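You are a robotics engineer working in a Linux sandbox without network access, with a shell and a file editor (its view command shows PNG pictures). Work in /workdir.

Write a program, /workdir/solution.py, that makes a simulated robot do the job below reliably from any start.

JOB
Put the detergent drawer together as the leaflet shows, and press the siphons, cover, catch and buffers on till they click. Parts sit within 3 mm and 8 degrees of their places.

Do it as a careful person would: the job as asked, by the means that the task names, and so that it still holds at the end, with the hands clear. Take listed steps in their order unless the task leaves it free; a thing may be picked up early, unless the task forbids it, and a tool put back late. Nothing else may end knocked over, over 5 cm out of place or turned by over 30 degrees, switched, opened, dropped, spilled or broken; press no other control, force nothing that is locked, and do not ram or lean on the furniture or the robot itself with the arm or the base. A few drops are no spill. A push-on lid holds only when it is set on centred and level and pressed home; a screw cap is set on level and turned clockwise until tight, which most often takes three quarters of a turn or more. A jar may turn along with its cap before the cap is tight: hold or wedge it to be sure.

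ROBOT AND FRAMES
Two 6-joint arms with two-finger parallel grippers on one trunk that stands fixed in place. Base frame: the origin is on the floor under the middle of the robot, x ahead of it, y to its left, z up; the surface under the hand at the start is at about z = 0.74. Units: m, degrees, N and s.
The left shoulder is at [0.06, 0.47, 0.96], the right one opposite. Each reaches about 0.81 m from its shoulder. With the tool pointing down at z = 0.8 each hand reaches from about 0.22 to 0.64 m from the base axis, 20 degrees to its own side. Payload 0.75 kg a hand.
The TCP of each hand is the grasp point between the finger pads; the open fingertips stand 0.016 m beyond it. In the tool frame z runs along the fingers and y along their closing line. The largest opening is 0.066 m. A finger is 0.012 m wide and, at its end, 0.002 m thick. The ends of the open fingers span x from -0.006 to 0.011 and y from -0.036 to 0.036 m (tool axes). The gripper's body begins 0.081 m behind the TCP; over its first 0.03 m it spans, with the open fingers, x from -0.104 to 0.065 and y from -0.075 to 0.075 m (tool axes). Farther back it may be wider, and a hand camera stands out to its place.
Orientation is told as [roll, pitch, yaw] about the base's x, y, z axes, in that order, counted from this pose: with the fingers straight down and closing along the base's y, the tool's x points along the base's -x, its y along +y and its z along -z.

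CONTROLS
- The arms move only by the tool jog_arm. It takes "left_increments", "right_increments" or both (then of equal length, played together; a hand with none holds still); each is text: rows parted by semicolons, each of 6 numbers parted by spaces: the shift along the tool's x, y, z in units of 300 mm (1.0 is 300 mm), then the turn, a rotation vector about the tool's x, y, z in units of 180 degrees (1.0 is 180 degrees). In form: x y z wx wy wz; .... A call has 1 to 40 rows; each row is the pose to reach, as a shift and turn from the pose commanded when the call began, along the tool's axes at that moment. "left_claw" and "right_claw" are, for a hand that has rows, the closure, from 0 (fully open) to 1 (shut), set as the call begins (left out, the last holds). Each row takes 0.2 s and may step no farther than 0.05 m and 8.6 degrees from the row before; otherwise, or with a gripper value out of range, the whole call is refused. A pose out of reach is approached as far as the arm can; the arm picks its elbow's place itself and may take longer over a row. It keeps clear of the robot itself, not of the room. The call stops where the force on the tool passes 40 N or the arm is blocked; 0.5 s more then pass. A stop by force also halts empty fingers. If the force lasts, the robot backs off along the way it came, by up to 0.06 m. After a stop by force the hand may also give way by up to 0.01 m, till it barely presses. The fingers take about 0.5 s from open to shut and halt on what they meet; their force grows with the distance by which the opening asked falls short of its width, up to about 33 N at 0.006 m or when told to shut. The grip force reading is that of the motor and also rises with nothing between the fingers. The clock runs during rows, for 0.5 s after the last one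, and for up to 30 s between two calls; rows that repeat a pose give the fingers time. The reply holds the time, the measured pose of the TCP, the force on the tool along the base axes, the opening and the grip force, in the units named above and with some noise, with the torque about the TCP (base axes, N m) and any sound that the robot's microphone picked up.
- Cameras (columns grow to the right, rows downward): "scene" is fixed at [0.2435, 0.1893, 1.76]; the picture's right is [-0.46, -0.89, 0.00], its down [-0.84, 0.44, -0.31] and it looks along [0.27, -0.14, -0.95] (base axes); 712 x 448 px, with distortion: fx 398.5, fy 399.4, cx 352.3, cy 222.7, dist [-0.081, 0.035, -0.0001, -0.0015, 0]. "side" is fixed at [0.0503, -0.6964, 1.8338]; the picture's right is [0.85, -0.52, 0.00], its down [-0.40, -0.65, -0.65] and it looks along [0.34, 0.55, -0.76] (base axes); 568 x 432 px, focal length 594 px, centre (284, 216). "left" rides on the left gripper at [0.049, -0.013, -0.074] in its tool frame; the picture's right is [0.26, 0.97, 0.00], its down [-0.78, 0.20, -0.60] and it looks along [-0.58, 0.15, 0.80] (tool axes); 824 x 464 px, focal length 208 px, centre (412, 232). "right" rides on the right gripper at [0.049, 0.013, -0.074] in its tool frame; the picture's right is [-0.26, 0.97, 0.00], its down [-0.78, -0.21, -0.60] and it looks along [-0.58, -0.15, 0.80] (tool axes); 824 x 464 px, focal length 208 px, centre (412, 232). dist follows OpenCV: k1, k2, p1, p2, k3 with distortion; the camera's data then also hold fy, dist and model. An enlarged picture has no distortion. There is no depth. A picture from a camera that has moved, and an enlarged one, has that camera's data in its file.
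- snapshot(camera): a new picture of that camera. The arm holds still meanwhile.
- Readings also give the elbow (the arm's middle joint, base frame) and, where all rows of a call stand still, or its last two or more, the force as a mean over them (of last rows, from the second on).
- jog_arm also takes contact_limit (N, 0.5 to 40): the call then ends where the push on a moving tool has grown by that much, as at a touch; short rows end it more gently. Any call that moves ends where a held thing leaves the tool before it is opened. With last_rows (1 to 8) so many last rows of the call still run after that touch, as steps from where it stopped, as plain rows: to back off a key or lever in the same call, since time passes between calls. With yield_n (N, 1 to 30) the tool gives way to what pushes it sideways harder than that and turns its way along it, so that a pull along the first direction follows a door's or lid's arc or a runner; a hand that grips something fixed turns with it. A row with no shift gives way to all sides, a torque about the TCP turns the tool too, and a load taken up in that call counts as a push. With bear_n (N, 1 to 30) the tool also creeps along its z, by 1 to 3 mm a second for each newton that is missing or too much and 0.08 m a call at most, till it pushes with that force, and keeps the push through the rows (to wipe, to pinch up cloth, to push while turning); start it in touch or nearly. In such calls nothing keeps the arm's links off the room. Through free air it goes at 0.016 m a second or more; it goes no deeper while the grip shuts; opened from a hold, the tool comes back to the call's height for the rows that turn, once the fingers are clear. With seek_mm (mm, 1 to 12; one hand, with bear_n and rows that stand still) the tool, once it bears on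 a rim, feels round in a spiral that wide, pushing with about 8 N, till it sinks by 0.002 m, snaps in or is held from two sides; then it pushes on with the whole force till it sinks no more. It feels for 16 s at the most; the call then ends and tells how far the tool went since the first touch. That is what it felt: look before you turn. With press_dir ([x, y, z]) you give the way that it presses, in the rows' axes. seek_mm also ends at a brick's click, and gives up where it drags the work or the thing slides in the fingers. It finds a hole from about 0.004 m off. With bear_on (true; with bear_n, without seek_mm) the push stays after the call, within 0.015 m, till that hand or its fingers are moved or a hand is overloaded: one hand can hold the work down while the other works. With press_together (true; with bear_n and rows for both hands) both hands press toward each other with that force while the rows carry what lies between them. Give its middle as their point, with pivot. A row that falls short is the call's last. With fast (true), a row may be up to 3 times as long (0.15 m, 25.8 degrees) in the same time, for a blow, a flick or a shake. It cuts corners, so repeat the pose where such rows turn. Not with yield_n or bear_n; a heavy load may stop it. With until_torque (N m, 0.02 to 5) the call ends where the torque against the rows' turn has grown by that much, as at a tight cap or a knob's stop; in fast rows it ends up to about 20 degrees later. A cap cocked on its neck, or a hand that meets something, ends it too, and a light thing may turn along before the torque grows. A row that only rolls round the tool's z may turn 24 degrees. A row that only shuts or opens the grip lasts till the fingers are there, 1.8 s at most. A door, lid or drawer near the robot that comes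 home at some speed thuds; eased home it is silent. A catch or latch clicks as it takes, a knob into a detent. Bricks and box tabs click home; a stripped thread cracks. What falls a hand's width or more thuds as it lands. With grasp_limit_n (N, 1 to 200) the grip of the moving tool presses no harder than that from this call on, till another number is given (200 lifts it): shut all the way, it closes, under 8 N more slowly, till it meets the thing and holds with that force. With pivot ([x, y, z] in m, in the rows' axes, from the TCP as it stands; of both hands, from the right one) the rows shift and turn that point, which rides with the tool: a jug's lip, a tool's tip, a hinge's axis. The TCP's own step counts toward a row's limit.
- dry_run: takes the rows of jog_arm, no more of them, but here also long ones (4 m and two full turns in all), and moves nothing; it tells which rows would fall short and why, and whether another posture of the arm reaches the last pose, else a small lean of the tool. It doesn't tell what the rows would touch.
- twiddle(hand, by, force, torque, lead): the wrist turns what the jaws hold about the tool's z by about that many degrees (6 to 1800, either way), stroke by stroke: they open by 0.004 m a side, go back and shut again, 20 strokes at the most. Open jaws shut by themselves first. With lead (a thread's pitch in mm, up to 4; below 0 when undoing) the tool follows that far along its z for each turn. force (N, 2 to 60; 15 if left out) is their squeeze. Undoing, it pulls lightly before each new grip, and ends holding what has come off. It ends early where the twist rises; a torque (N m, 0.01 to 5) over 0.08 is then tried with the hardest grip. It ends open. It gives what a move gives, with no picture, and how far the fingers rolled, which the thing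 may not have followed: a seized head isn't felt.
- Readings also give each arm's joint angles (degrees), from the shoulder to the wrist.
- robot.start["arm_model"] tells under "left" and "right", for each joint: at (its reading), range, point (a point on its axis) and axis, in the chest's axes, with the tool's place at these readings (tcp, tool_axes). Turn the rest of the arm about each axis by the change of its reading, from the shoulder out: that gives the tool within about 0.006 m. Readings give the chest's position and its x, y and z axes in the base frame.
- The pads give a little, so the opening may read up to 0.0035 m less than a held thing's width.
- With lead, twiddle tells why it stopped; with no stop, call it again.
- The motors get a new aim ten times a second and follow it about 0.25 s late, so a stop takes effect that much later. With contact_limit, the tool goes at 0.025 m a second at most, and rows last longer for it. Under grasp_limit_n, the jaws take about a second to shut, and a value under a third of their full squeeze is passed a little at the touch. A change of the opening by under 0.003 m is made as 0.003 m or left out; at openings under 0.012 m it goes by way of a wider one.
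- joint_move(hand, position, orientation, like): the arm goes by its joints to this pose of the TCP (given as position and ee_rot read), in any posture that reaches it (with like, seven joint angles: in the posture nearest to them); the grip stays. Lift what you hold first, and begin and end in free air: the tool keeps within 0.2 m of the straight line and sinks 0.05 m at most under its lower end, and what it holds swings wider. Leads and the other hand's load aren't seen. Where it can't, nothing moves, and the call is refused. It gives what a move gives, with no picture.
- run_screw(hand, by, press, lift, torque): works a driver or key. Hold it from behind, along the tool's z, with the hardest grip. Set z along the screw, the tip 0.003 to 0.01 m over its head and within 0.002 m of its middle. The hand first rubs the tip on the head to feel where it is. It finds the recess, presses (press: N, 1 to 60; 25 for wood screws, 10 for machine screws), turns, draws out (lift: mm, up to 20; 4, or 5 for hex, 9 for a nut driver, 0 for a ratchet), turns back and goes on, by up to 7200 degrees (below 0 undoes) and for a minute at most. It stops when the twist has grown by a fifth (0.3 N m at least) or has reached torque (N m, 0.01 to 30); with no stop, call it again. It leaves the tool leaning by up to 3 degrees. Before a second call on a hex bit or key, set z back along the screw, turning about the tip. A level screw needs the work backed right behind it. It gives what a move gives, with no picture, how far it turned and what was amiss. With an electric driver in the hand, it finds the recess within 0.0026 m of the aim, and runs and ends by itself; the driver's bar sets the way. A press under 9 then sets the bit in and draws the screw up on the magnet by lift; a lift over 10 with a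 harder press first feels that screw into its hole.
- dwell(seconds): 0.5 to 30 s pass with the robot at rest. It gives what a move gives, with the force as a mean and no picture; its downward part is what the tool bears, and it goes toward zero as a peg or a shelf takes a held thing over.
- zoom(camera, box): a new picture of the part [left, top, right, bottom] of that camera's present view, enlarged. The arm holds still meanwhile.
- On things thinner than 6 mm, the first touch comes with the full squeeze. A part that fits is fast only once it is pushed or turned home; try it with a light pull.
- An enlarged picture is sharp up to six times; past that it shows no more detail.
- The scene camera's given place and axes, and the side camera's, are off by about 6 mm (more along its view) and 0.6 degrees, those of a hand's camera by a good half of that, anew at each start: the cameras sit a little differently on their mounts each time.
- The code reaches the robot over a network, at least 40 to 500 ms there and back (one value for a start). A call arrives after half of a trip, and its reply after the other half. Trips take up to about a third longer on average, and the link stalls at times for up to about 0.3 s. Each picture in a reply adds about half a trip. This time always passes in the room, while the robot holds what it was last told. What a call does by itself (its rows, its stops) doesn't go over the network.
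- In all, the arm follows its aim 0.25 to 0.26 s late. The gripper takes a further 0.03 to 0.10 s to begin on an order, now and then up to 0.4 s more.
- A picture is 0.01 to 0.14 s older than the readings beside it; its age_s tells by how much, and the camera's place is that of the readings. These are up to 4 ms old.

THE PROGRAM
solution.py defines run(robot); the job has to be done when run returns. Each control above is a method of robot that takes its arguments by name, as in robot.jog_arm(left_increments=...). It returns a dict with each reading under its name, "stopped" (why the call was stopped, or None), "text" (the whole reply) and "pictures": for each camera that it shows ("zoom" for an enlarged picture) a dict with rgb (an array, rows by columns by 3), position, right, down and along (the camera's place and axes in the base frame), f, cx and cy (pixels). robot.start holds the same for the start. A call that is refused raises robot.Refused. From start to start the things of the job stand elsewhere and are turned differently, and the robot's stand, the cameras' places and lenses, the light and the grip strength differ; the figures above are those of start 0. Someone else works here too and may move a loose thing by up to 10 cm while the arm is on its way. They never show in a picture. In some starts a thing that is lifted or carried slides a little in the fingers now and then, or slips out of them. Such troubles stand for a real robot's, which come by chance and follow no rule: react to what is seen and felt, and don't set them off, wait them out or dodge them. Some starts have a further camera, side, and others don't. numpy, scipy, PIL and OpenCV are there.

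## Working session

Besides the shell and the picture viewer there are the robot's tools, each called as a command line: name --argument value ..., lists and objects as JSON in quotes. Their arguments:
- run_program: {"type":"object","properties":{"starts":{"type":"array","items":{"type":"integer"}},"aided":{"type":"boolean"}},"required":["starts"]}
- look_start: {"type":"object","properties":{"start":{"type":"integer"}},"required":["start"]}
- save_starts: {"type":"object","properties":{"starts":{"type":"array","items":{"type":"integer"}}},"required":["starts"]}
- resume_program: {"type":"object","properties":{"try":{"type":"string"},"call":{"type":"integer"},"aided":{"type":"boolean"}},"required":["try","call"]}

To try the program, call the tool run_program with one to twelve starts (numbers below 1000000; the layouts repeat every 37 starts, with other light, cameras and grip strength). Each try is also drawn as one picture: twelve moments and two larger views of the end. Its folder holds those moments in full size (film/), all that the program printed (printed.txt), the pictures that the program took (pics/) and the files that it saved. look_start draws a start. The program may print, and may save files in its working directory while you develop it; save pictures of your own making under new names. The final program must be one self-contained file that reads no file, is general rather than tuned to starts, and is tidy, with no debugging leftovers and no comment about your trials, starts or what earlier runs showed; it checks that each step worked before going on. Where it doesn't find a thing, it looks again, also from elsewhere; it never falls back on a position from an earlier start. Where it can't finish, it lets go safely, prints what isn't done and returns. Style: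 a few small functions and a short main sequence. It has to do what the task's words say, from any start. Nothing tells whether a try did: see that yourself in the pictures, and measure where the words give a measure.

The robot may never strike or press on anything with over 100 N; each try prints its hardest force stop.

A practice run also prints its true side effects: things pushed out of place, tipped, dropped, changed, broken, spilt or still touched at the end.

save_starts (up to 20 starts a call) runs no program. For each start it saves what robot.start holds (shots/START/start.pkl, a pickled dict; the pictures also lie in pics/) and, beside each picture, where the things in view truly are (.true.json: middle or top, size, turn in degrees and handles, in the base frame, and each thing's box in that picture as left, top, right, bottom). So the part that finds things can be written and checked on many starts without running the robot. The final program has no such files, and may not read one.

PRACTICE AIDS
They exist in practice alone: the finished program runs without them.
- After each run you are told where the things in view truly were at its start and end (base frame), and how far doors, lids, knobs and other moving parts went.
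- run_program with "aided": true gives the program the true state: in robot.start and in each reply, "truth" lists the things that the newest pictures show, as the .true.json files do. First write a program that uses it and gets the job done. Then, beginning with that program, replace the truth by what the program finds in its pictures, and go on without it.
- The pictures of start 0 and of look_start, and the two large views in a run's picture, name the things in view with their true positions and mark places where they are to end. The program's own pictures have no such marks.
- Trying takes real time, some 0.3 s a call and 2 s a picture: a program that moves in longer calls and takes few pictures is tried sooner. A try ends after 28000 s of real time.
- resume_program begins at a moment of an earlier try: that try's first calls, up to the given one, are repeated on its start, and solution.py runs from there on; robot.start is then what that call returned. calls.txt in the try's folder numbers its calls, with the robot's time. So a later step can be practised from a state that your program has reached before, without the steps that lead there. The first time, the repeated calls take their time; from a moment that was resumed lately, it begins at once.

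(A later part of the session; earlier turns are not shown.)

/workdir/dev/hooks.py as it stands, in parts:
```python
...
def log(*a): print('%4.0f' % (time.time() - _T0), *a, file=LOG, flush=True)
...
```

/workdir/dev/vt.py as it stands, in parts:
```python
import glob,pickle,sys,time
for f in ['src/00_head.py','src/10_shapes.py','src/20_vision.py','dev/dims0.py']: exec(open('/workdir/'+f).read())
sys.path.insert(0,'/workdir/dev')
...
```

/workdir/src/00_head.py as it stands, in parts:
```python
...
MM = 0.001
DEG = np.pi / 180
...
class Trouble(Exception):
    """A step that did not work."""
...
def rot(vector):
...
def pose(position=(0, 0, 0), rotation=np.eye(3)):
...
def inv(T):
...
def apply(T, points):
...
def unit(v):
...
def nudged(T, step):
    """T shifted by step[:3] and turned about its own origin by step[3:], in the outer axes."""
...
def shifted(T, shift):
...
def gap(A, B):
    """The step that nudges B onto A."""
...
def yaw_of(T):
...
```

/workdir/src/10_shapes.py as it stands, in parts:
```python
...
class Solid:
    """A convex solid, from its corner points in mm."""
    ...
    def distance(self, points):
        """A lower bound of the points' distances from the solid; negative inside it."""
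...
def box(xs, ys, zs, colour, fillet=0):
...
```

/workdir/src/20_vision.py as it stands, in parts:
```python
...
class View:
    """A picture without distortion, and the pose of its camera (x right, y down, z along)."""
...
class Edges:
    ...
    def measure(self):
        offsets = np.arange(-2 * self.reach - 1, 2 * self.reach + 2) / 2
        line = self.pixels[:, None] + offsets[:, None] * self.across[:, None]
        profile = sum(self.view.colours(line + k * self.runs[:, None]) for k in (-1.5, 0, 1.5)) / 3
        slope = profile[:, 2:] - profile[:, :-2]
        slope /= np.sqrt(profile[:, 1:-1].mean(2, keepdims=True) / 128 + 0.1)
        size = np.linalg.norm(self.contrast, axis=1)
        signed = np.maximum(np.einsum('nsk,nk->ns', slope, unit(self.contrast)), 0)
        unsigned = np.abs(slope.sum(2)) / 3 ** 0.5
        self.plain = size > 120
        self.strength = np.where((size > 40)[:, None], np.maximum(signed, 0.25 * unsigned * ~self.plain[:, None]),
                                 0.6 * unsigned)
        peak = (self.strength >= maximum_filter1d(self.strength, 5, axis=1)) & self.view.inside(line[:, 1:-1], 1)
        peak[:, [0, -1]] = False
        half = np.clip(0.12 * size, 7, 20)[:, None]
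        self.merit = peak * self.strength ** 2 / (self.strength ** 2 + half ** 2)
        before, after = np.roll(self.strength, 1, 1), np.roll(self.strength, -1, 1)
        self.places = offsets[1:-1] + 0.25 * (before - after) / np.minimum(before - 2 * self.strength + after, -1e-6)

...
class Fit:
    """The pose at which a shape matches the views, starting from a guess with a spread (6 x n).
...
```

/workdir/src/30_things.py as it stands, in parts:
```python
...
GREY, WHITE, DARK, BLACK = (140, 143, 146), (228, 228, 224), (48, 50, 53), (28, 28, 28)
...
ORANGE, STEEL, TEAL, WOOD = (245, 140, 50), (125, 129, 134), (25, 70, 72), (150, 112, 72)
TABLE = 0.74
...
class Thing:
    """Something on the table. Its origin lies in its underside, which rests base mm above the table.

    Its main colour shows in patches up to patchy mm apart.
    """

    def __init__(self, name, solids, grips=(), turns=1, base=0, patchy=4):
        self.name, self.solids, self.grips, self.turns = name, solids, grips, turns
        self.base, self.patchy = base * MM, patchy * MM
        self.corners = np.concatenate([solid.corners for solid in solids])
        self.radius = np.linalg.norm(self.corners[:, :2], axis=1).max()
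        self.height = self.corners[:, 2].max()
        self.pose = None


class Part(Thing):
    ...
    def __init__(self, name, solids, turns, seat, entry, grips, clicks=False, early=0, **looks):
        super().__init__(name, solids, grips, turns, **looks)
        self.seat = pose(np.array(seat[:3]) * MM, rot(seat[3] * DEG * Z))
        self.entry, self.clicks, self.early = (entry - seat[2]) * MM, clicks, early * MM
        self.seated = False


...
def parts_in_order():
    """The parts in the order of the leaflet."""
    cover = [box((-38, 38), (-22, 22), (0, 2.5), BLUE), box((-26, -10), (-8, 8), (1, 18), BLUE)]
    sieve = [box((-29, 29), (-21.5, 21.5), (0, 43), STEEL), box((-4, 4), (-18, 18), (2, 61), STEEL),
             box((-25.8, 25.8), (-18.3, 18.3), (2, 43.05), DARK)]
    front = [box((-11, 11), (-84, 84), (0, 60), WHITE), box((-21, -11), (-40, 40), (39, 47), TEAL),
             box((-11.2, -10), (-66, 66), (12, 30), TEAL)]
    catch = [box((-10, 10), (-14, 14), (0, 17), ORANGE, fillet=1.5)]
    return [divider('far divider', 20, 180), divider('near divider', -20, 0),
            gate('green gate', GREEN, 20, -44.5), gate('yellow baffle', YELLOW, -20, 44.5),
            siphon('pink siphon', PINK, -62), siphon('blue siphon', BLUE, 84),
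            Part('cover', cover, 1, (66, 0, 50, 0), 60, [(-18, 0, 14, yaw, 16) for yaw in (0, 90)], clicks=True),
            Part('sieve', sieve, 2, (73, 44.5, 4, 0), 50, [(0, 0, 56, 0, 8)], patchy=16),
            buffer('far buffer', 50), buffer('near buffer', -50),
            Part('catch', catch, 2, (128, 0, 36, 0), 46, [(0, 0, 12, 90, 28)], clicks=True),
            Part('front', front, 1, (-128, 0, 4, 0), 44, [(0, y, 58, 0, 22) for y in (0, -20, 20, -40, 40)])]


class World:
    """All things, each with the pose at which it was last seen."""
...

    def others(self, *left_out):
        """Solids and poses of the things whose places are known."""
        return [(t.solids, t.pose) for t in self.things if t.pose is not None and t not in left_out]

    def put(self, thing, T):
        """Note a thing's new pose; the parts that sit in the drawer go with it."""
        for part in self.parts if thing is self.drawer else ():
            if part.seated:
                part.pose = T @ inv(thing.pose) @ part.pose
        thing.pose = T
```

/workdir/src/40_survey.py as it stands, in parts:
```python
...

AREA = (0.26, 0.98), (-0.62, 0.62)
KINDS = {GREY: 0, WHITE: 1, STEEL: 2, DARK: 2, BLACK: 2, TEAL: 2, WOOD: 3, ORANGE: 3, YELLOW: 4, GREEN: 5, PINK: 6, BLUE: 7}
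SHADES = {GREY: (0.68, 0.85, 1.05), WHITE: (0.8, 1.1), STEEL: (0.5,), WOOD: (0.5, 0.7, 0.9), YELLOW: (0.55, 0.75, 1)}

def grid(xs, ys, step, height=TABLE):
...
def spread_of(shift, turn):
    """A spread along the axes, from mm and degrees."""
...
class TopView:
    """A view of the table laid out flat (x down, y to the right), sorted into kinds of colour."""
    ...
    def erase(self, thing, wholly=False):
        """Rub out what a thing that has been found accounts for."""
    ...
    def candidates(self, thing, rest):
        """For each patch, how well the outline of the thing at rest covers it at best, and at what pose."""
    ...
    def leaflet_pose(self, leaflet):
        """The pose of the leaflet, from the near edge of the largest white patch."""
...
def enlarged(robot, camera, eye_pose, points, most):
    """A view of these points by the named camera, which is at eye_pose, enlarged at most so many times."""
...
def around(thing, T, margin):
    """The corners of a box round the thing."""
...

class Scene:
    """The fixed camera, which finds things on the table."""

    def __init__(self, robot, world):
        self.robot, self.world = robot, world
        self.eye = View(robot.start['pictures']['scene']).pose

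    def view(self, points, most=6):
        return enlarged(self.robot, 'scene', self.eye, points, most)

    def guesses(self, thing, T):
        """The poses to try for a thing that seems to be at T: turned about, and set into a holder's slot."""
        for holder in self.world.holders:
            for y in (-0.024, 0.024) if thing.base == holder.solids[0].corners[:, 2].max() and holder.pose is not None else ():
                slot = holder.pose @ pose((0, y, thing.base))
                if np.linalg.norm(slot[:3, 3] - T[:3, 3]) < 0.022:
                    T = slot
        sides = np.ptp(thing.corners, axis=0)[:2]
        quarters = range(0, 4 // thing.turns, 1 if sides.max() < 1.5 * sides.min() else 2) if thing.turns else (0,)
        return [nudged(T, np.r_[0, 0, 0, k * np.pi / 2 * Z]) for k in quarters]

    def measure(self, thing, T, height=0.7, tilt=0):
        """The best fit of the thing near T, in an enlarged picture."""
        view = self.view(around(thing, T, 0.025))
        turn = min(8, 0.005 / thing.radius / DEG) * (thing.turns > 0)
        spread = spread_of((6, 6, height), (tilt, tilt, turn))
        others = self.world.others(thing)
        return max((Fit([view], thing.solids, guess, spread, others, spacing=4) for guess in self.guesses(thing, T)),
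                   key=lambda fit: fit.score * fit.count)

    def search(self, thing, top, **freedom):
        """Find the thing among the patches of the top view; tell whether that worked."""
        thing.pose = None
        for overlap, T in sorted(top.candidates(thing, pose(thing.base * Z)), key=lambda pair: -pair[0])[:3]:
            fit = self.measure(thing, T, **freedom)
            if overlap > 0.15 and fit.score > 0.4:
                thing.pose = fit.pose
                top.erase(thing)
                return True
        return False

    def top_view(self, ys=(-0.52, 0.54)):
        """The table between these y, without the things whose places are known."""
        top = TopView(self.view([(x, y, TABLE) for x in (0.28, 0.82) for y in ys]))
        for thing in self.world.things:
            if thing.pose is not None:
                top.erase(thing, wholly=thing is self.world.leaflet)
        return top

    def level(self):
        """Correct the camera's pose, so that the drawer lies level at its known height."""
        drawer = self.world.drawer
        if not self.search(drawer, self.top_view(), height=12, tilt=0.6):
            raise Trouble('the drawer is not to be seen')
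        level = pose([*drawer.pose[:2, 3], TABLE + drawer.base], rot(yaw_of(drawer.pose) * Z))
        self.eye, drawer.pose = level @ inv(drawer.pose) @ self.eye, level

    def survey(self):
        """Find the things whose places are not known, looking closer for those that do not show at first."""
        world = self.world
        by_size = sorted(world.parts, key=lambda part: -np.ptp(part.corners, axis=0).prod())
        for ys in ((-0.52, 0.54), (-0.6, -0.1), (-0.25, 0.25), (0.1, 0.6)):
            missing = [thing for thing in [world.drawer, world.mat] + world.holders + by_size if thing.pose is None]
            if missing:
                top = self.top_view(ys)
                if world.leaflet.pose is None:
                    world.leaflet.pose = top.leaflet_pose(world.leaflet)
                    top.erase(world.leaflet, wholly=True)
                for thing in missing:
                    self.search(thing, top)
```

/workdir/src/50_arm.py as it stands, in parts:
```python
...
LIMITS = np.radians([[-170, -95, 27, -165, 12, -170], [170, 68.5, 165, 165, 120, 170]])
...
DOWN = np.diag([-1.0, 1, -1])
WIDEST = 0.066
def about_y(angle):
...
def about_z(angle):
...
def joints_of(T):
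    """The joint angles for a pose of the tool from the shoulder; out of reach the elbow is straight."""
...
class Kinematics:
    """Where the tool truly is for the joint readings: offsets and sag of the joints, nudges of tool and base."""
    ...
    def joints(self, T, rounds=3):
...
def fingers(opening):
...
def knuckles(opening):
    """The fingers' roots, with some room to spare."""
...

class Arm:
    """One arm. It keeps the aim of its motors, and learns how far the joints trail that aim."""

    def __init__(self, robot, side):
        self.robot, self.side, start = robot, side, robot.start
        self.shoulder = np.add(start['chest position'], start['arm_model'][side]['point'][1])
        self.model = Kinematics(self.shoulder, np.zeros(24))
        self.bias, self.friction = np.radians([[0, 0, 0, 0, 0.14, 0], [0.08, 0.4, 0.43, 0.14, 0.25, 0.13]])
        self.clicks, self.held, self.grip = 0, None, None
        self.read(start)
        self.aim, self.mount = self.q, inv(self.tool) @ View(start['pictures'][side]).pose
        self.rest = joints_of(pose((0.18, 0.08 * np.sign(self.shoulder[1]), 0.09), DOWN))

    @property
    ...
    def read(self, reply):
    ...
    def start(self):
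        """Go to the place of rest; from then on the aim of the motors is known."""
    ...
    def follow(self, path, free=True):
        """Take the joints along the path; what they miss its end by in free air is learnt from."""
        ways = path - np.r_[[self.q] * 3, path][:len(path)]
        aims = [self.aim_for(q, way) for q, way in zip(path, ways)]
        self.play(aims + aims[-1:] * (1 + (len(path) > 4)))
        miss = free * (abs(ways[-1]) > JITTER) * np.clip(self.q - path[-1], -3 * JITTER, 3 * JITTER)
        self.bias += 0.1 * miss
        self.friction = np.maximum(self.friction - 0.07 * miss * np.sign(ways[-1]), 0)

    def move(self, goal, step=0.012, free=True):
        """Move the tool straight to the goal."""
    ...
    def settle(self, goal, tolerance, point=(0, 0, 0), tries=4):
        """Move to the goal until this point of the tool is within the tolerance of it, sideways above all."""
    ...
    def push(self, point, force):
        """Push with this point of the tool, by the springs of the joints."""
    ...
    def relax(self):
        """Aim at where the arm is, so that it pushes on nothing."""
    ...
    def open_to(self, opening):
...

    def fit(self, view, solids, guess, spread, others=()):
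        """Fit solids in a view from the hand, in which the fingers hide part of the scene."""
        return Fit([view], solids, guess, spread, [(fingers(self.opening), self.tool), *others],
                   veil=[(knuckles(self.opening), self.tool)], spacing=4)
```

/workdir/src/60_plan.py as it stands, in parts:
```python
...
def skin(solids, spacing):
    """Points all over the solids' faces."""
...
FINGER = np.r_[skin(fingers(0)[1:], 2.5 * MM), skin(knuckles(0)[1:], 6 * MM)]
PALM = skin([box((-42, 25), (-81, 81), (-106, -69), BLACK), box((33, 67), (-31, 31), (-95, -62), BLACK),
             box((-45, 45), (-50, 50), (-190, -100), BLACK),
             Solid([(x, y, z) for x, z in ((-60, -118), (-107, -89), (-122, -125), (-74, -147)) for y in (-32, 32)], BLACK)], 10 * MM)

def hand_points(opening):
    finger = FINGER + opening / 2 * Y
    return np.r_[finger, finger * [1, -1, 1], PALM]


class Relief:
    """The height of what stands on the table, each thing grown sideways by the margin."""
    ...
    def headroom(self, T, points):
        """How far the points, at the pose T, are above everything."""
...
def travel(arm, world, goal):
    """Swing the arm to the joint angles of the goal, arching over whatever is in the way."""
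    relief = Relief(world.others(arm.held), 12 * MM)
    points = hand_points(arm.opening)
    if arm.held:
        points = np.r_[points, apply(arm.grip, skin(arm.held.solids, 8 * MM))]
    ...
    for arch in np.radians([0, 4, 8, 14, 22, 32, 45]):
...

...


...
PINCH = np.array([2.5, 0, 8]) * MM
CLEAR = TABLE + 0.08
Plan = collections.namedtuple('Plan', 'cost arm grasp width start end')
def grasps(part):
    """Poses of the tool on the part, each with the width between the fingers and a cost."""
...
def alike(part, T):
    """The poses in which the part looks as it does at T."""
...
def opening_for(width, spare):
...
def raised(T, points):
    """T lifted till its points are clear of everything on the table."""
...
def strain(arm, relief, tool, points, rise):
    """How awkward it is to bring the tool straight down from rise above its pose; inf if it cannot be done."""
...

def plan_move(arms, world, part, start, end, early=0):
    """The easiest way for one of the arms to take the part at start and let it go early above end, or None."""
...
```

View /workdir/runs/028_start4/film.png

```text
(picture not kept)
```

```bash
cd /workdir; python3 dev/mont.py /tmp/a.png 3 520 runs/026_start4/f015_0.jpg runs/026_start4/f018_0.jpg runs/026_start4/f013_0.jpg runs/028_start4/f003_0.jpg runs/028_start4/f006_0.jpg runs/028_start4/f019_0.jpg runs/028_start4/f023_0.jpg runs/028_start4/f029_0.jpg runs/028_start4/f043_0.jpg
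```

```text
(no output)
```

View /tmp/a.png

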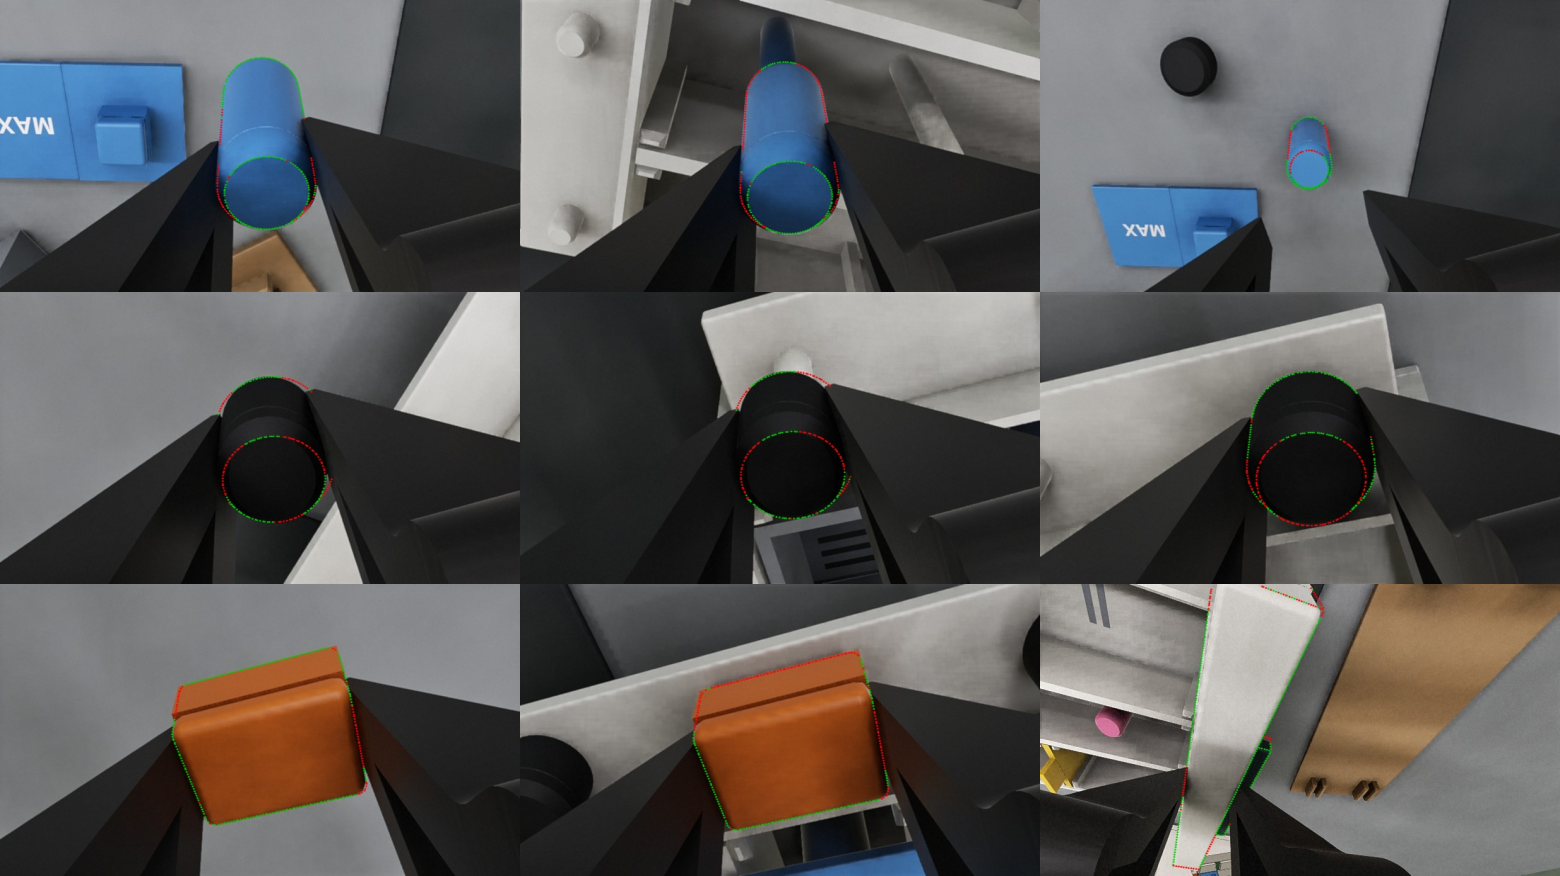

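```bash
cd /workdir && mkdir -p bak && cp -r src bak/src_a && python3 - <<'E'
def sub(p, a, b, n=1):
    s=open(p).read(); assert s.count(a)>=1, (p,a); open(p,'w').write(s.replace(a,b) if n==0 else s.replace(a,b,n))
# vision: hue contrast
sub('src/20_vision.py', """        signed = np.maximum(np.einsum('nsk,nk->ns', slope, unit(self.contrast)), 0)
""", """        hue = self.contrast - self.contrast.mean(1, keepdims=True)
        hue *= np.linalg.norm(hue, axis=1, keepdims=True) > 45
        signed = np.maximum(np.einsum('nsk,cnk->cns', slope, unit(np.array([self.contrast, hue]))).max(0), 0)
""")
# things
sub('src/30_things.py', """    Its main colour shows in patches up to patchy mm apart.
""", """    Its main colour shows in patches up to patchy mm apart. Its carrier is the thing or the arm that bears it.
""")
sub('src/30_things.py', "        self.pose = None\n", "        self.pose = self.carrier = None\n")
sub('src/30_things.py', "        self.seated = False\n", "        self.done = False\n")
sub('src/30_things.py', "    catch = [box((-10, 10), (-14, 14), (0, 17), ORANGE, fillet=1.5)]", "    catch = [box((-10, 10), (-14, 14), (0, 11), ORANGE), box((-10, 10), (-14, 14), (10, 17), ORANGE, fillet=1.5)]")
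sub('src/30_things.py', '''        """Note a thing's new pose; the parts that sit in the drawer go with it."""
        for part in self.parts if thing is self.drawer else ():
            if part.seated:
                part.pose = T @ inv(thing.pose) @ part.pose
''', '''        """Note a thing's new pose; the parts that it bears go with it."""
        for part in self.parts:
            if part.carrier is thing:
                part.pose = T @ inv(thing.pose) @ part.pose
''')
sub('src/30_things.py', '''    def others(self, *left_out):
        """Solids and poses of the things whose places are known."""
        return [(t.solids, t.pose) for t in self.things if t.pose is not None and t not in left_out]
''', '''    def others(self, left_out=None):
        """Solids and poses of the things whose places are known."""
        return [(t.solids, t.pose) for t in self.things if t.pose is not None and t is not left_out]
''')
# survey
s=open('src/40_survey.py').read()
s=s[:s.index('class Scene:')]+'''class Scene:
    """The fixed camera, which finds things on the table."""

    def __init__(self, robot, world):
        self.robot, self.world = robot, world
        self.eye = View(robot.start['pictures']['scene']).pose

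    def view(self, points):
        return enlarged(self.robot, 'scene', self.eye, points, 6)

    def guesses(self, thing, T):
        """The poses to try for a thing that seems to be at T, and the holder that it stands in, if any."""
        carrier = None
        for holder in self.world.holders if thing in self.world.parts and thing.base else ():
            for y in (-0.024, 0.024) if holder.pose is not None else ():
                slot = holder.pose @ pose((0, y, thing.base))
                if np.linalg.norm(slot[:3, 3] - T[:3, 3]) < 0.022:
                    T, carrier = slot, holder
        if thing in self.world.parts and carrier is None:
            T = shifted(T, -thing.base * Z)
        sides = np.ptp(thing.corners, axis=0)[:2]
        quarters = range(0, 4 // thing.turns, 1 if sides.max() < 1.5 * sides.min() else 2) if thing.turns else (0,)
        return [nudged(T, np.r_[0, 0, 0, k * np.pi / 2 * Z]) for k in quarters], carrier

    def measure(self, thing, guesses, height=0.7, tilt=0):
        """The best fit of the thing near these poses, in an enlarged picture."""
        view = self.view(around(thing, guesses[0], 0.025))
        spread = spread_of((6, 6, height), (tilt, tilt, min(8, 0.005 / thing.radius / DEG) * (thing.turns > 0)))
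        fits = []
        for guess in guesses:
            self.world.put(thing, guess)
            fits.append(Fit([view], thing.solids, guess, spread, self.world.others(thing), spacing=4))
        return max(fits, key=lambda fit: fit.score * fit.count)

    def search(self, thing, top, **freedom):
        """Find the thing among the patches of the top view; tell whether that worked."""
        for overlap, T in sorted(top.candidates(thing, pose(thing.base * Z)), key=lambda pair: -pair[0])[:3]:
            guesses, carrier = self.guesses(thing, T)
            fit = self.measure(thing, guesses, **freedom)
            self.world.put(thing, fit.pose)
            if overlap > 0.15 and fit.score > 0.4:
                thing.carrier = carrier
                top.erase(thing)
                return True
        return False

    def top_view(self, ys=(-0.52, 0.54)):
        """The table between these y, without the leaflet."""
        top, leaflet = TopView(self.view([(x, y, TABLE) for x in (0.28, 0.82) for y in ys])), self.world.leaflet
        if leaflet.pose is not None:
            top.erase(leaflet, wholly=True)
        return top

    def find_drawer(self, height=2, tilt=1):
        if not any(self.search(self.world.drawer, self.top_view(ys), height=height, tilt=tilt) for ys in STRIPS):
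            raise Trouble('the drawer is not to be seen')

    def level(self):
        """Correct the camera's pose, so that the drawer lies level at its known height; then find the leaflet."""
        drawer, leaflet = self.world.drawer, self.world.leaflet
        self.find_drawer(height=12, tilt=0.6)
        level = pose([*drawer.pose[:2, 3], TABLE + drawer.base], rot(yaw_of(drawer.pose) * Z))
        self.eye, drawer.pose, leaflet.pose = level @ inv(drawer.pose) @ self.eye, level, None
        top = self.top_view()
        top.erase(drawer)
        leaflet.pose = top.leaflet_pose(leaflet)

    def survey(self):
        """Find all that lies outside the drawer anew, looking closer for what does not show at first."""
        world = self.world
        by_size = sorted(world.parts, key=lambda part: -np.ptp(part.corners, axis=0).prod())
        missing = [world.mat] * (world.mat.pose is None) + world.holders + [p for p in by_size if p.carrier is not world.drawer]
        for thing in missing:
            thing.pose = thing.carrier = None
        for ys in STRIPS:
            top = self.top_view(ys)
            for thing in world.things:
                if thing.pose is not None:
                    top.erase(thing)
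            for thing in missing:
                if not self.search(thing, top):
                    thing.pose = None
            missing = [thing for thing in missing if thing.pose is None]
            if not missing:
                break
'''
s=s.replace("AREA = (0.26, 0.98), (-0.62, 0.62)\n","AREA = (0.26, 0.98), (-0.62, 0.62)\nSTRIPS = (-0.52, 0.54), (-0.6, -0.1), (-0.25, 0.25), (0.1, 0.6)\n").replace("def top_view(self, ys=(-0.52, 0.54))","def top_view(self, ys=STRIPS[0])")
open('src/40_survey.py','w').write(s)
# arm
sub('src/50_arm.py', "        self.clicks, self.held, self.grip = 0, None, None\n", "        self.clicks, self.held, self.grip, self.width, self.other, self.post = 0, None, None, 0, None, None\n")
sub('src/50_arm.py', """        ways = path - np.r_[[self.q] * 3, path][:len(path)]
""", """        self.post = None
        ways = path - np.r_[[self.q] * 3, path][:len(path)]
""")
sub('src/50_arm.py', '''    """One arm. It keeps the aim of its motors, and learns how far the joints trail that aim."""
''', '''    """One arm. It keeps the aim of its motors, and learns how far the joints trail that aim.

    grip is the pose of the held thing from the tool; post is that of the camera while it watches the other hand.
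    """
''')
sub('src/50_arm.py', "        self.rest = joints_of(pose((0.18, 0.08 * np.sign(self.shoulder[1]), 0.09), DOWN))\n", "        self.outward = np.sign(self.shoulder[1])\n        self.rest = joints_of(pose((0.18, 0.08 * self.outward, 0.09), DOWN))\n")
s=open('src/50_arm.py').read()
s=s[:s.index('    def fit(self, view')].rstrip()+'''

    def hand(self):
        """The fingers, which are known exactly, and the rest of the hand, which is known roughly."""
        return [(fingers(self.opening), self.tool)], [(knuckles(self.opening) + PALM, self.tool)]

    def load(self):
        return [(self.held.solids, self.tool @ self.grip)] if self.held else []
'''
s=s.replace('''class Arm:''','''PALM = [box((-42, 25), (-81, 81), (-106, -69), BLACK), box((33, 67), (-31, 31), (-95, -62), BLACK),
        box((-45, 45), (-50, 50), (-190, -100), BLACK),
        Solid([(x, y, z) for x, z in ((-60, -118), (-107, -89), (-122, -125), (-74, -147)) for y in (-32, 32)], BLACK)]


class Arm:''')
open('src/50_arm.py','w').write(s)
s=open('src/60_plan.py').read()
a=s.index('PALM = skin'); b=s.index('def hand_points')
s=s[:a]+'BODY = skin(PALM, 10 * MM)\n\n\n'+s[b:]
s=s.replace("finger * [1, -1, 1], PALM]","finger * [1, -1, 1], BODY]").replace("world.others(arm.held), 12","world.others(), 12")
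open('src/60_plan.py','w').write(s)
E
python3 - <<'E'
exec(open('/workdir/dev/all.py').read())
# does PALM hide anything in own camera?
eye=np.array([0.0485,-0.0128,-0.0745]); print([s.distance(eye[None])[0] for s in PALM])
E
```

```text
[np.float64(0.0235), np.float64(-0.012499999999999997), np.float64(0.02550000000000001), np.float64(0.09399421154134274)]
```

```bash
cd /workdir && cat > src/70_calibrate.py <<'E'

# ---------------------------------------------------------------- calibrating an arm

def find_mount(arm):
    """Measure where the camera sits on the hand, from the outline of the fingers."""
    for opening in (0.04, 0.016):
        arm.open_to(opening)
        shape = fingers(arm.opening)
        view = arm.view(apply(arm.tool, np.concatenate([s.corners for s in shape])))
        fit = Fit([view], shape, arm.tool, spread_of([4 if opening > 0.03 else 1] * 3, [0.2] * 3), veil=arm.hand()[1])
        if fit.score > 0.5:
            arm.mount = inv(fit.pose) @ view.pose


def facing(arm, place, target, lean=0, roll=0, twist=0):
    """Joint angles with the tool at the place and its camera toward the target."""
    heading = np.arctan2(*(target - place)[1::-1]) + arm.outward * twist * DEG
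    turn = about_z(heading) @ about_y(-lean * DEG) @ rot(arm.outward * roll * DEG * X) @ DOWN
    return np.clip(arm.model.joints(pose(place, turn)), LIMITS[0] + 5 * DEG, LIMITS[1] - 5 * DEG)


def lookouts(arm, target):
    """Joint angles from which the camera faces the target, in varied postures."""
    bearing = np.arctan2(*(target - arm.shoulder)[1::-1])
    for swing, reach, height, *turns in ((0, 0.44, 0.2, 8, 0, 0), (-18, 0.52, 0.15, 25, 15, 20), (-3, 0.58, 0.14, 12, -20, -25),
                                         (15, 0.56, 0.15, 30, 0, 10), (28, 0.5, 0.17, 10, 20, -15), (8, 0.5, 0.13, -5, -10, 30)):
        place = arm.shoulder + about_z(bearing + arm.outward * swing * DEG) @ X * reach
        yield facing(arm, np.r_[place[:2], TABLE + height], target, *turns)


def locate(view, solids, T, shift, turn, others, veil):
    """Correct the view's pose by solids that lie at T; give the weights of that measure, or None if it fails."""
    carry = np.eye(6)
    carry[:3, 3:] = np.cross(T[:3, 3] - view.pose[:3, 3], np.eye(3))
    fit = Fit([view], solids, T, carry @ spread_of([shift] * 3, [turn] * 3), others, veil, spacing=3)
    if fit.score > 0.45:
        view.pose = T @ inv(fit.pose) @ view.pose
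        doubt = np.linalg.inv(carry.T @ fit.information @ carry + np.eye(6)) + spread_of([0.5] * 3, [0.12] * 3) ** 2
        return np.linalg.cholesky(np.linalg.inv(doubt)).T
    return None


def sighting(arm, world, q, view, shift, turn):
    """The pose of the camera by the drawer and its mat in the view, and the weights of that measure."""
    tool = arm.model.tool(q)
    view.pose, T = tool @ arm.mount, world.drawer.pose
    mat = [Solid(apply(inv(T) @ world.mat.pose, solid.corners) / MM, DARK) for solid in world.mat.solids]
    weights = locate(view, world.drawer.solids + mat, T, shift, turn, [], [(fingers(arm.opening) + knuckles(arm.opening), tool)])
    return None if weights is None else (q, view.pose, weights)


def learn(arm, sightings):
    """Fit the arm's errors to the sightings; give the number of sightings that agree."""
    def misses(errors):
        model = Kinematics(arm.shoulder, errors)
        return np.concatenate([errors] + [weights @ gap(seen, model.tool(q) @ arm.mount) for q, seen, weights in sightings])

    sightings = [s for s in sightings if s is not None]
    result = least_squares(misses, arm.model.errors, loss='soft_l1', f_scale=2, xtol=1e-3)
    arm.model = Kinematics(arm.shoulder, result.x)
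    return (np.linalg.norm(result.fun[24:].reshape(-1, 6), axis=1) < 7).sum()


def calibrate(cell, arm):
    """Look at the drawer from several postures, and learn from that where the tool truly is."""
    world = cell.world
    find_mount(arm)
    arm.open_to(WIDEST)
    shots, sightings = [], []
    for goal in lookouts(arm, world.drawer.pose[:3, 3]):
        travel(arm, world, goal)
        shots.append((arm.q, arm.view()))
        sightings.append(sighting(arm, world, *shots[-1], *((8, 2) if any(sightings) else (12, 3.5))))
        learn(arm, sightings)
    agreeing = learn(arm, [sighting(arm, world, *shot, 3, 0.7) for shot in shots])
    travel(arm, world, arm.rest)
    if agreeing < 4:
        raise Trouble(f'the {arm.side} arm could not be calibrated')
E
cat > src/75_looking.py <<'E'

# ---------------------------------------------------------------- measuring with the hands' cameras

def look_at(arm, world, thing, spread, view=None):
    """Measure the pose of a thing near the hand."""
    view = view or arm.view(around(thing, thing.pose, 0.02))
    exact, rough = arm.hand()
    for narrowing in (1, 0.5):
        fit = Fit([view], thing.solids, thing.pose, spread * narrowing, world.others(thing) + exact + arm.load(), rough, spacing=4)
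        world.put(thing, fit.pose)
    if fit.score < 0.4 or fit.count < 12:
        raise Trouble(f'the {thing.name} is not where it was')


def take_post(watcher, world, target):
    """Bring the idle arm to where it sees the other hand's work from the side."""
    watcher.open_to(WIDEST)
    travel(watcher, world, facing(watcher, target + [-0.19, 0.27 * watcher.outward, 0.2], target, lean=15))
    watcher.post = watcher.tool @ watcher.mount


def watch(watcher, world):
    """A view of the drawer by the arm at its post, with the camera's pose taken from the drawer itself."""
    drawer, worker = world.drawer, watcher.other
    corners = around(drawer, drawer.pose, 0.01)
    view = enlarged(watcher.robot, watcher.side, watcher.post, np.r_[corners, corners + 0.055 * Z], 6)
    veil = sum(watcher.hand() + worker.hand(), worker.load())
    for shift, turn in ((6, 1.2), (2, 0.4)):
        if locate(view, drawer.solids, drawer.pose, shift, turn, world.others(drawer), veil) is None:
            raise Trouble(f'the {watcher.side} arm does not see the drawer')
    watcher.post = view.pose
    return view


def holds(arm):
    return arm.held is not None and arm.opening > 0.5 * arm.width


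def look_at_grip(arm, world, shift=1, turn=1.5):
    """Measure how the held part sits between the fingers; it may have slid there."""
    part, tool = arm.held, arm.tool
    if not holds(arm):
        raise Trouble(f'the {part.name} has slipped out')
    T = tool @ arm.grip
    views, (exact, rough) = [arm.view(around(part, T, 0.012), 6)], arm.hand()
    if arm.other.post is not None:
        views.append(watch(arm.other, world))
        rough = sum(arm.other.hand(), rough)
    fits = []
    for shift, turn in ((shift, turn), (5, 7)):
        spread = np.kron(np.eye(2), tool[:3, :3]) @ spread_of((shift, 0.5, shift), (0.7, turn, 1.5))
        spread[:3, 3:] = np.cross(spread[3:, 3:].T, T[:3, 3] - apply(tool, PINCH)).T
        fits.append(Fit(views, part.solids, T, spread, world.others() + exact, rough, spacing=4))
    fit = fits[int(fits[1].score > fits[0].score + 0.06)]
    if fit.score < 0.25:
        raise Trouble(f'the {part.name} is not in the fingers as it should be')
    arm.grip = inv(tool) @ fit.pose
E
cat > src/80_skills.py <<'E'

# ---------------------------------------------------------------- taking and leaving things

TIP = np.array([[x, 0, 16] for x in (-2, 8)]) * MM


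def lift(arm, **how):
    """Raise the hand, with what it holds, clear of everything."""
    points = np.r_[TIP, apply(arm.grip, arm.held.corners)] if arm.held else TIP
    arm.move(raised(arm.tool, points), **how)


def rest(cell, busy=None):
    """Take the arms out of the way, but for the busy one. A loaded hand stays low over the table."""
    for arm in cell.arms:
        goal = arm.model.joints(pose((0.36, 0.44 * arm.outward, CLEAR + 0.07), DOWN)) if arm.held else arm.rest
        if arm is not busy and abs(arm.q - goal).max() > 5 * DEG:
            travel(arm, cell.world, goal)


def take_hold(cell, thing, plan):
    """Close the fingers on the thing, and check its width between them."""
    arm, world, thing.pose = plan.arm, cell.world, plan.start
    rest(cell, arm)
    arm.open_to(opening_for(plan.width, 0.012))
    travel(arm, world, arm.model.joints(raised(thing.pose @ plan.grasp, TIP)))
    spread = spread_of((4, 4, 1.5), (0.3, 0.3, 3 * (thing.turns > 0)))
    if thing.carrier:
        look_at(arm, world, thing.carrier, spread, arm.view())
    look_at(arm, world, thing, spread * (0.3 if thing.carrier else 1))
    goal = thing.pose @ plan.grasp
    arm.settle(shifted(goal, 0.014 * Z), 2.5 * MM)
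    arm.settle(goal, 1.3 * MM)
    arm.open_to(0)
    log('  opening', arm.opening * 1e3, 'of', plan.width * 1e3)
    if not 0.6 * plan.width < arm.opening < plan.width + 2 * MM:
        raise Trouble(f'the fingers did not close on the {thing.name}')
    miss = apply(inv(arm.tool), goal[:3, 3]) * [1, 0, 1]
    arm.held, arm.grip, arm.width = thing, pose(miss) @ inv(plan.grasp), plan.width


def pick(cell, part, plan):
    arm = plan.arm
    take_hold(cell, part, plan)
    part.pose, part.carrier = None, arm
    arm.move(shifted(arm.tool, 0.018 * Z), step=0.004, free=False)
    lift(arm)
    look_at_grip(arm, cell.world, 2, 3)


def let_go(arm, world, carrier=None):
    """Open the fingers and lift them straight off."""
    arm.relax()
    world.put(arm.held, arm.tool @ arm.grip)
    arm.held.carrier, arm.held = carrier, None
    arm.open_to(opening_for(arm.width, 0.007))
    lift(arm, step=0.008)


def set_down(arm, world, T):
    """Stand the held part on the table."""
    part = arm.held
    travel(arm, world, arm.model.joints(raised(T @ inv(arm.grip), apply(arm.grip, part.corners))))
    look_at_grip(arm, world)
    arm.settle(shifted(T, 0.008 * Z) @ inv(arm.grip), 2 * MM)
    arm.move(shifted(T, -0.004 * Z) @ inv(arm.grip), step=0.004, free=False)
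    let_go(arm, world)
    part.pose = T


def free_places(world, part, side, reserved=()):
    """Poses for the part on bare table on this side, those in easiest reach first."""
    relief = Relief(world.others(part) + list(reserved), part.radius + 0.028)
    places = grid((0.33, 0.56), (-0.44, 0.45), 0.02).reshape(-1, 3)
    places = [p for p in places if relief.headroom(np.eye(4), [p]) > -0.001]
    places.sort(key=lambda p: abs(p[0] - 0.42) + 0.5 * abs(p[1] - 0.3 * side))
    yaws = yaw_of(world.drawer.pose @ part.seat) + np.radians([0, 90, 45, -45][:4 if part.turns else 1])
    return [pose(p, about_z(yaw)) for p in places[:12:3] for yaw in yaws]


def clear_way(cell, goal):
    """Set aside the parts that stand where the drawer is to slide."""
    world, drawer = cell.world, cell.world.drawer
    lane = [([box((-150, 150), (-90, 90), (0, 50), WHITE)], shifted(goal, (drawer.pose - goal)[:3, 3] * k)) for k in (0, 0.5, 1)]
    relief = Relief(lane, 8 * MM)
    for part in world.parts:
        if part.pose is not None and part.carrier is None and relief.headroom(part.pose, part.corners) < -0.01:
            places = free_places(world, part, np.sign(part.pose[1, 3] - goal[1, 3]), lane)
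            plan = next(filter(None, (plan_move(cell.arms, world, part, part.pose, T) for T in places)), None)
            if plan is None:
                raise Trouble(f'there is no room to set the {part.name} aside')
            pick(cell, part, plan)
            set_down(plan.arm, world, plan.end)


def slide_drawer(cell, goal):
    """Take the drawer by its near wall and slide it to the goal."""
    world, drawer = cell.world, cell.world.drawer
    clear_way(cell, goal)
    plan = plan_move(cell.arms, world, drawer, drawer.pose, goal)
    if plan is None:
        raise Trouble('the drawer cannot be reached')
    take_hold(cell, drawer, plan)
    arm, end = plan.arm, shifted(goal @ plan.grasp, 0.003 * Z)
    arm.move(pose([*arm.tool[:2, 3], end[2, 3]], arm.tool[:3, :3]), free=False)
    arm.move(end, step=0.008, free=False)
    arm.move(shifted(arm.tool, -0.005 * Z), free=False)
    let_go(arm, world)
    rest(cell)
    cell.scene.find_drawer()
    if np.linalg.norm((drawer.pose - goal)[:2, 3]) > 0.02:
        raise Trouble('the drawer did not come along')


# ---------------------------------------------------------------- seating the parts

SHIFTS = np.array([(0, 0), (0, 0), (0, 0), (1.3, 0), (-1.3, 0), (0, 1.3), (0, -1.3), (2.5, 0), (-2.5, 0)]) * MM


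def heights(arm, seat):
    """How high the corners of the held part's underside are above the seat."""
    corners = arm.held.corners
    return apply(inv(seat) @ arm.tool @ arm.grip, corners[corners[:, 2] == 0])[:, 2]


def enter(arm, world, seat):
    """Bring the held part over its seat in the drawer, and tap it down till it is in its guides."""
    drawer, part = world.drawer, arm.held

    def tool_at(height, shift=(0, 0, 0)):
        return shifted(drawer.pose @ shifted(seat, height * Z) @ inv(arm.grip), shift)

    travel(arm, world, arm.model.joints(raised(tool_at(0), apply(arm.grip, part.corners))))
    look_at(arm, world, drawer, spread_of((4, 4, 2), (0.7, 0.7, 1.5)), arm.view())
    if part.radius > 0.06:
        take_post(arm.other, world, apply(drawer.pose, seat[:3, 3]))
    look_at_grip(arm, world, 3, 2)
    for ahead, across in SHIFTS:
        arm.move(tool_at(part.entry + 0.011), free=False)
        look_at(arm, world, drawer, spread_of((2, 2, 1.5), (0.5, 0.5, 0.7)), arm.view())
        look_at_grip(arm, world)
        forward = unit((arm.tool @ arm.mount)[:3, 2] * [1, 1, 0])
        shift = ahead * forward + across * np.cross(Z, forward)
        arm.settle(tool_at(part.entry + 0.005, shift), 1.5 * MM, arm.grip[:3, 3], tries=2)
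        arm.move(tool_at(part.entry - 0.007, shift), step=0.007, free=False)
        log('  tap', part.name, gap(inv(drawer.pose @ seat) @ arm.tool @ arm.grip, pose(part.entry * Z)) * [1e3, 1e3, 1e3, 57, 57, 57])
        if heights(arm, drawer.pose @ seat).mean() < part.entry - 0.0035:
            look_at_grip(arm, world, 1, 2)
            h = heights(arm, drawer.pose @ seat) - part.entry; log('  ends', h.min() * 1e3, h.max() * 1e3)
            if heights(arm, drawer.pose @ seat).max() < part.entry - 0.0025:
                return
    raise Trouble(f'the {part.name} does not go into its guides')


def lower(arm, world, seat, height):
    """Lower the part in its guides to this height over its seat; a watched part goes in steps and is kept level."""
    watched = arm.other.post is not None
    start = heights(arm, seat).mean()
    for level in np.linspace(start, height, 5 if watched else 2)[1:]:
        place = apply(inv(seat) @ arm.tool, arm.grip[:3, 3])
        arm.move(seat @ pose([*place[:2], level]) @ inv(arm.grip), step=0.006, free=False)
        if watched:
            look_at_grip(arm, world, 1, 2)
        h = heights(arm, seat); log('  lowered', level * 1e3, h.min() * 1e3, h.max() * 1e3)
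        if heights(arm, seat).max() > max(level, 0) + 0.007:
            raise Trouble(f'the {arm.held.name} does not go down')


def push_home(arm, world, point):
    """Push ever harder with this point of the tool, till a click is heard."""
    for force in range(6, 43, 4):
        if not arm.clicks:
            arm.push(point, -force * world.drawer.pose[:3, 2])
            log('  push', force, arm.clicks, arm.reply[arm.side + '_force'], apply(arm.tool, point) * 1e3)
    arm.relax()


def press(arm, world, part):
    """Press on the part's top with the shut fingertips."""
    arm.open_to(0)
    look_at(arm, world, world.drawer, spread_of((2, 2, 1.5), (0.5, 0.5, 0.7)), arm.view())
    tip = TIP[apply(arm.tool, TIP)[:, 2].argmin()] if arm.tool[2, 2] > -0.98 else TIP.mean(0)
    touch = shifted(arm.tool, apply(part.pose, part.top) - apply(arm.tool, tip))
    arm.settle(shifted(touch, 0.012 * Z), 1.5 * MM, tip)
    arm.move(shifted(touch, -0.002 * Z), step=0.005, free=False)
    push_home(arm, world, tip)
    log('  pressed', gap(arm.tool, touch)[:3] * 1e3)
    lift(arm)


def install(arm, world, seat):
    """Put the held part into the drawer at this seat."""
    part, arm.clicks = arm.held, 0
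    enter(arm, world, seat)
    lower(arm, world, world.drawer.pose @ seat, part.early or -0.002)
    if part.clicks and not part.early:
        push_home(arm, world, arm.grip[:3, 3])
    elif not part.early:
        arm.push(arm.grip[:3, 3], -4 * world.drawer.pose[:3, 2])
    look_at_grip(arm, world, 1, 2)
    h = heights(arm, world.drawer.pose @ seat); log('  final', h.min() * 1e3, h.max() * 1e3)
    if not arm.clicks and heights(arm, world.drawer.pose @ seat).max() > part.early + 0.005:
        raise Trouble(f'the {part.name} does not go down')
    let_go(arm, world, world.drawer)
    part.pose = world.drawer.pose @ seat


def destinations(cell, part, side):
    """Where the part may go next, and whether that is in the drawer: its seat, or places on the way there."""
    world = cell.world
    seat = world.drawer.pose @ part.seat
    yield seat, True
    slots = [(world.drawer.pose @ twin.seat, True) for twin in world.parts
             if twin is not part and twin.grips == part.grips and twin.base and twin.carrier is not world.drawer]
    for T, inside in slots + [(T, False) for T in free_places(world, part, side)]:
        if plan_move(cell.arms, world, part, T, seat, part.early):
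            yield T, inside


def fetch(cell, part):
    """Pick the part up with the grasp that gets it farthest."""
    if part.pose is None:
        raise Trouble(f'the {part.name} is not to be seen')
    for T, inside in destinations(cell, part, np.sign(part.pose[1, 3])):
        plan = plan_move(cell.arms, cell.world, part, part.pose, T, part.early * inside)
        if plan:
            log('PLAN', part.name, plan.arm.side, 'cost %.1f' % plan.cost, 'lean %.0f' % np.degrees(np.arcsin(plan.grasp[2, 0])), plan.grasp[:3, 3] * 1e3, plan.width, inside)
            return pick(cell, part, plan)
    raise Trouble(f'the {part.name} cannot be reached')


def deliver(cell, arm):
    """Put the held part where its present grip gets it farthest."""
    world, part = cell.world, arm.held
    for T, inside in destinations(cell, part, arm.outward):
        end = plan_end(arm, world, part, T, part.early * inside)
        if end is not None:
            return install(arm, world, inv(world.drawer.pose) @ end) if inside else set_down(arm, world, end)
    raise Trouble(f'there is no place for the {part.name}')


def in_place(world, part):
    return part.carrier is world.drawer and np.linalg.norm((world.drawer.pose @ part.seat - part.pose)[:3, 3]) < 0.003


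def assemble(cell, part):
    """Get the part into its place, and pressed home if it is one that clicks."""
    for _ in range(3):
        if not in_place(cell.world, part):
            if part.carrier not in cell.arms:
                fetch(cell, part)
            part.placed_by = part.carrier
            deliver(cell, part.carrier)
    if not in_place(cell.world, part):
        raise Trouble(f'the {part.name} cannot be brought to its place')
    if part.clicks and not part.placed_by.clicks:
        press(part.placed_by, cell.world, part)
        if not part.placed_by.clicks:
            raise Trouble(f'the {part.name} does not click')
    part.done = True
E
cat > src/90_main.py <<'E'

# ---------------------------------------------------------------- the job

class Cell:
    """The robot and what it knows."""

    def __init__(self, robot):
        self.world = World()
        self.scene = Scene(robot, self.world)
        self.arms = left, right = [Arm(robot, side) for side in ('left', 'right')]
        left.other, right.other = right, left


def withdraw(cell):
    """Take both hands away from the work; only a part that is still held well comes along."""
    for arm in sorted(cell.arms, key=lambda arm: arm.post is None):
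        arm.relax()
        if arm.held is cell.world.drawer:
            let_go(arm, cell.world)
        elif arm.held and not holds(arm):
            arm.held.carrier, arm.held = None, None
        if arm.tool[2, 3] < CLEAR + 0.05:
            if not arm.held:
                arm.open_to(opening_for(arm.opening, 0.007))
            lift(arm, step=0.008, free=False)
    rest(cell)


def recover(cell):
    """Withdraw, and find everything anew."""
    withdraw(cell)
    cell.scene.find_drawer()
    if not any(arm.held for arm in cell.arms):
        cell.scene.survey()


def attempt(cell, step, *arguments, tries=5):
    """Do a step; after any trouble look again and go on with it."""
    for count in range(1, tries + 1):
        try:
            if count > 1:
                recover(cell)
            return step(cell, *arguments)
        except Trouble as trouble:
            print(f'Trouble: {trouble}.')
            log('TROUBLE', trouble, traceback.format_exc().split('\n')[-4:-3])
            if count == tries:
                raise


def look_round(cell):
    for arm in cell.arms:
        arm.start()
    cell.scene.level()
    cell.scene.survey()
    if cell.world.mat.pose is None:
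        raise Trouble('the mat is not to be seen')
E
python3 - <<'E'
def sub(p, a, b):
    s=open(p).read(); assert s.count(a)==1, (p,a); open(p,'w').write(s.replace(a,b))
sub('/workdir/src/30_things.py', "        self.done = False\n", "        self.top = np.array([*np.array(grips[0][:2]) * MM, self.height])\n        self.done, self.placed_by = False, None\n")
s=open('/workdir/src/60_plan.py').read()
s=s[:s.index('def plan_move')]+'''def easiest(arm, relief, poses, grasp, opening, lift=0):
    """The least strain for the tool at its grasp on any of the poses raised by lift, and that pose."""
    points = hand_points(opening)
    return min(((strain(arm, relief, shifted(T @ grasp, lift * Z), points, CLEAR - T[2, 3] - lift), T) for T in poses),
               key=lambda pair: pair[0])


def relief_with(world, part, T):
    return Relief(world.others(part) + [(part.solids, T)], 2 * MM)


def plan_move(arms, world, part, start, end, early=0):
    """The easiest way for one of the arms to take the part at start and let it go early above end, or None."""
    here, there = relief_with(world, part, start), relief_with(world, part, shifted(end, early * Z))
    plans = []
    for arm, (grasp, width, cost) in itertools.product(arms, grasps(part)):
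        taking, first = easiest(arm, here, alike(part, start)[:1 if part.turns else None], grasp, opening_for(width, 0.012))
        if taking < np.inf:
            leaving, last = easiest(arm, there, alike(part, end), grasp, opening_for(width, 0.007), early)
            if leaving < np.inf:
                plans.append(Plan(cost + taking + leaving, arm, grasp, width, first, last))
    return min(plans, key=lambda plan: plan.cost, default=None)


def plan_end(arm, world, part, end, early=0):
    """The pose like end at which the arm leaves the part best, as it holds it now, or None."""
    relief = Relief(world.others(part), 0)
    cost, T = easiest(arm, relief, alike(part, end), inv(arm.grip), opening_for(arm.width, 0.007), early)
    return T if cost < np.inf else None
'''
open('/workdir/src/60_plan.py','w').write(s)
E
```

```text
(no output)
```

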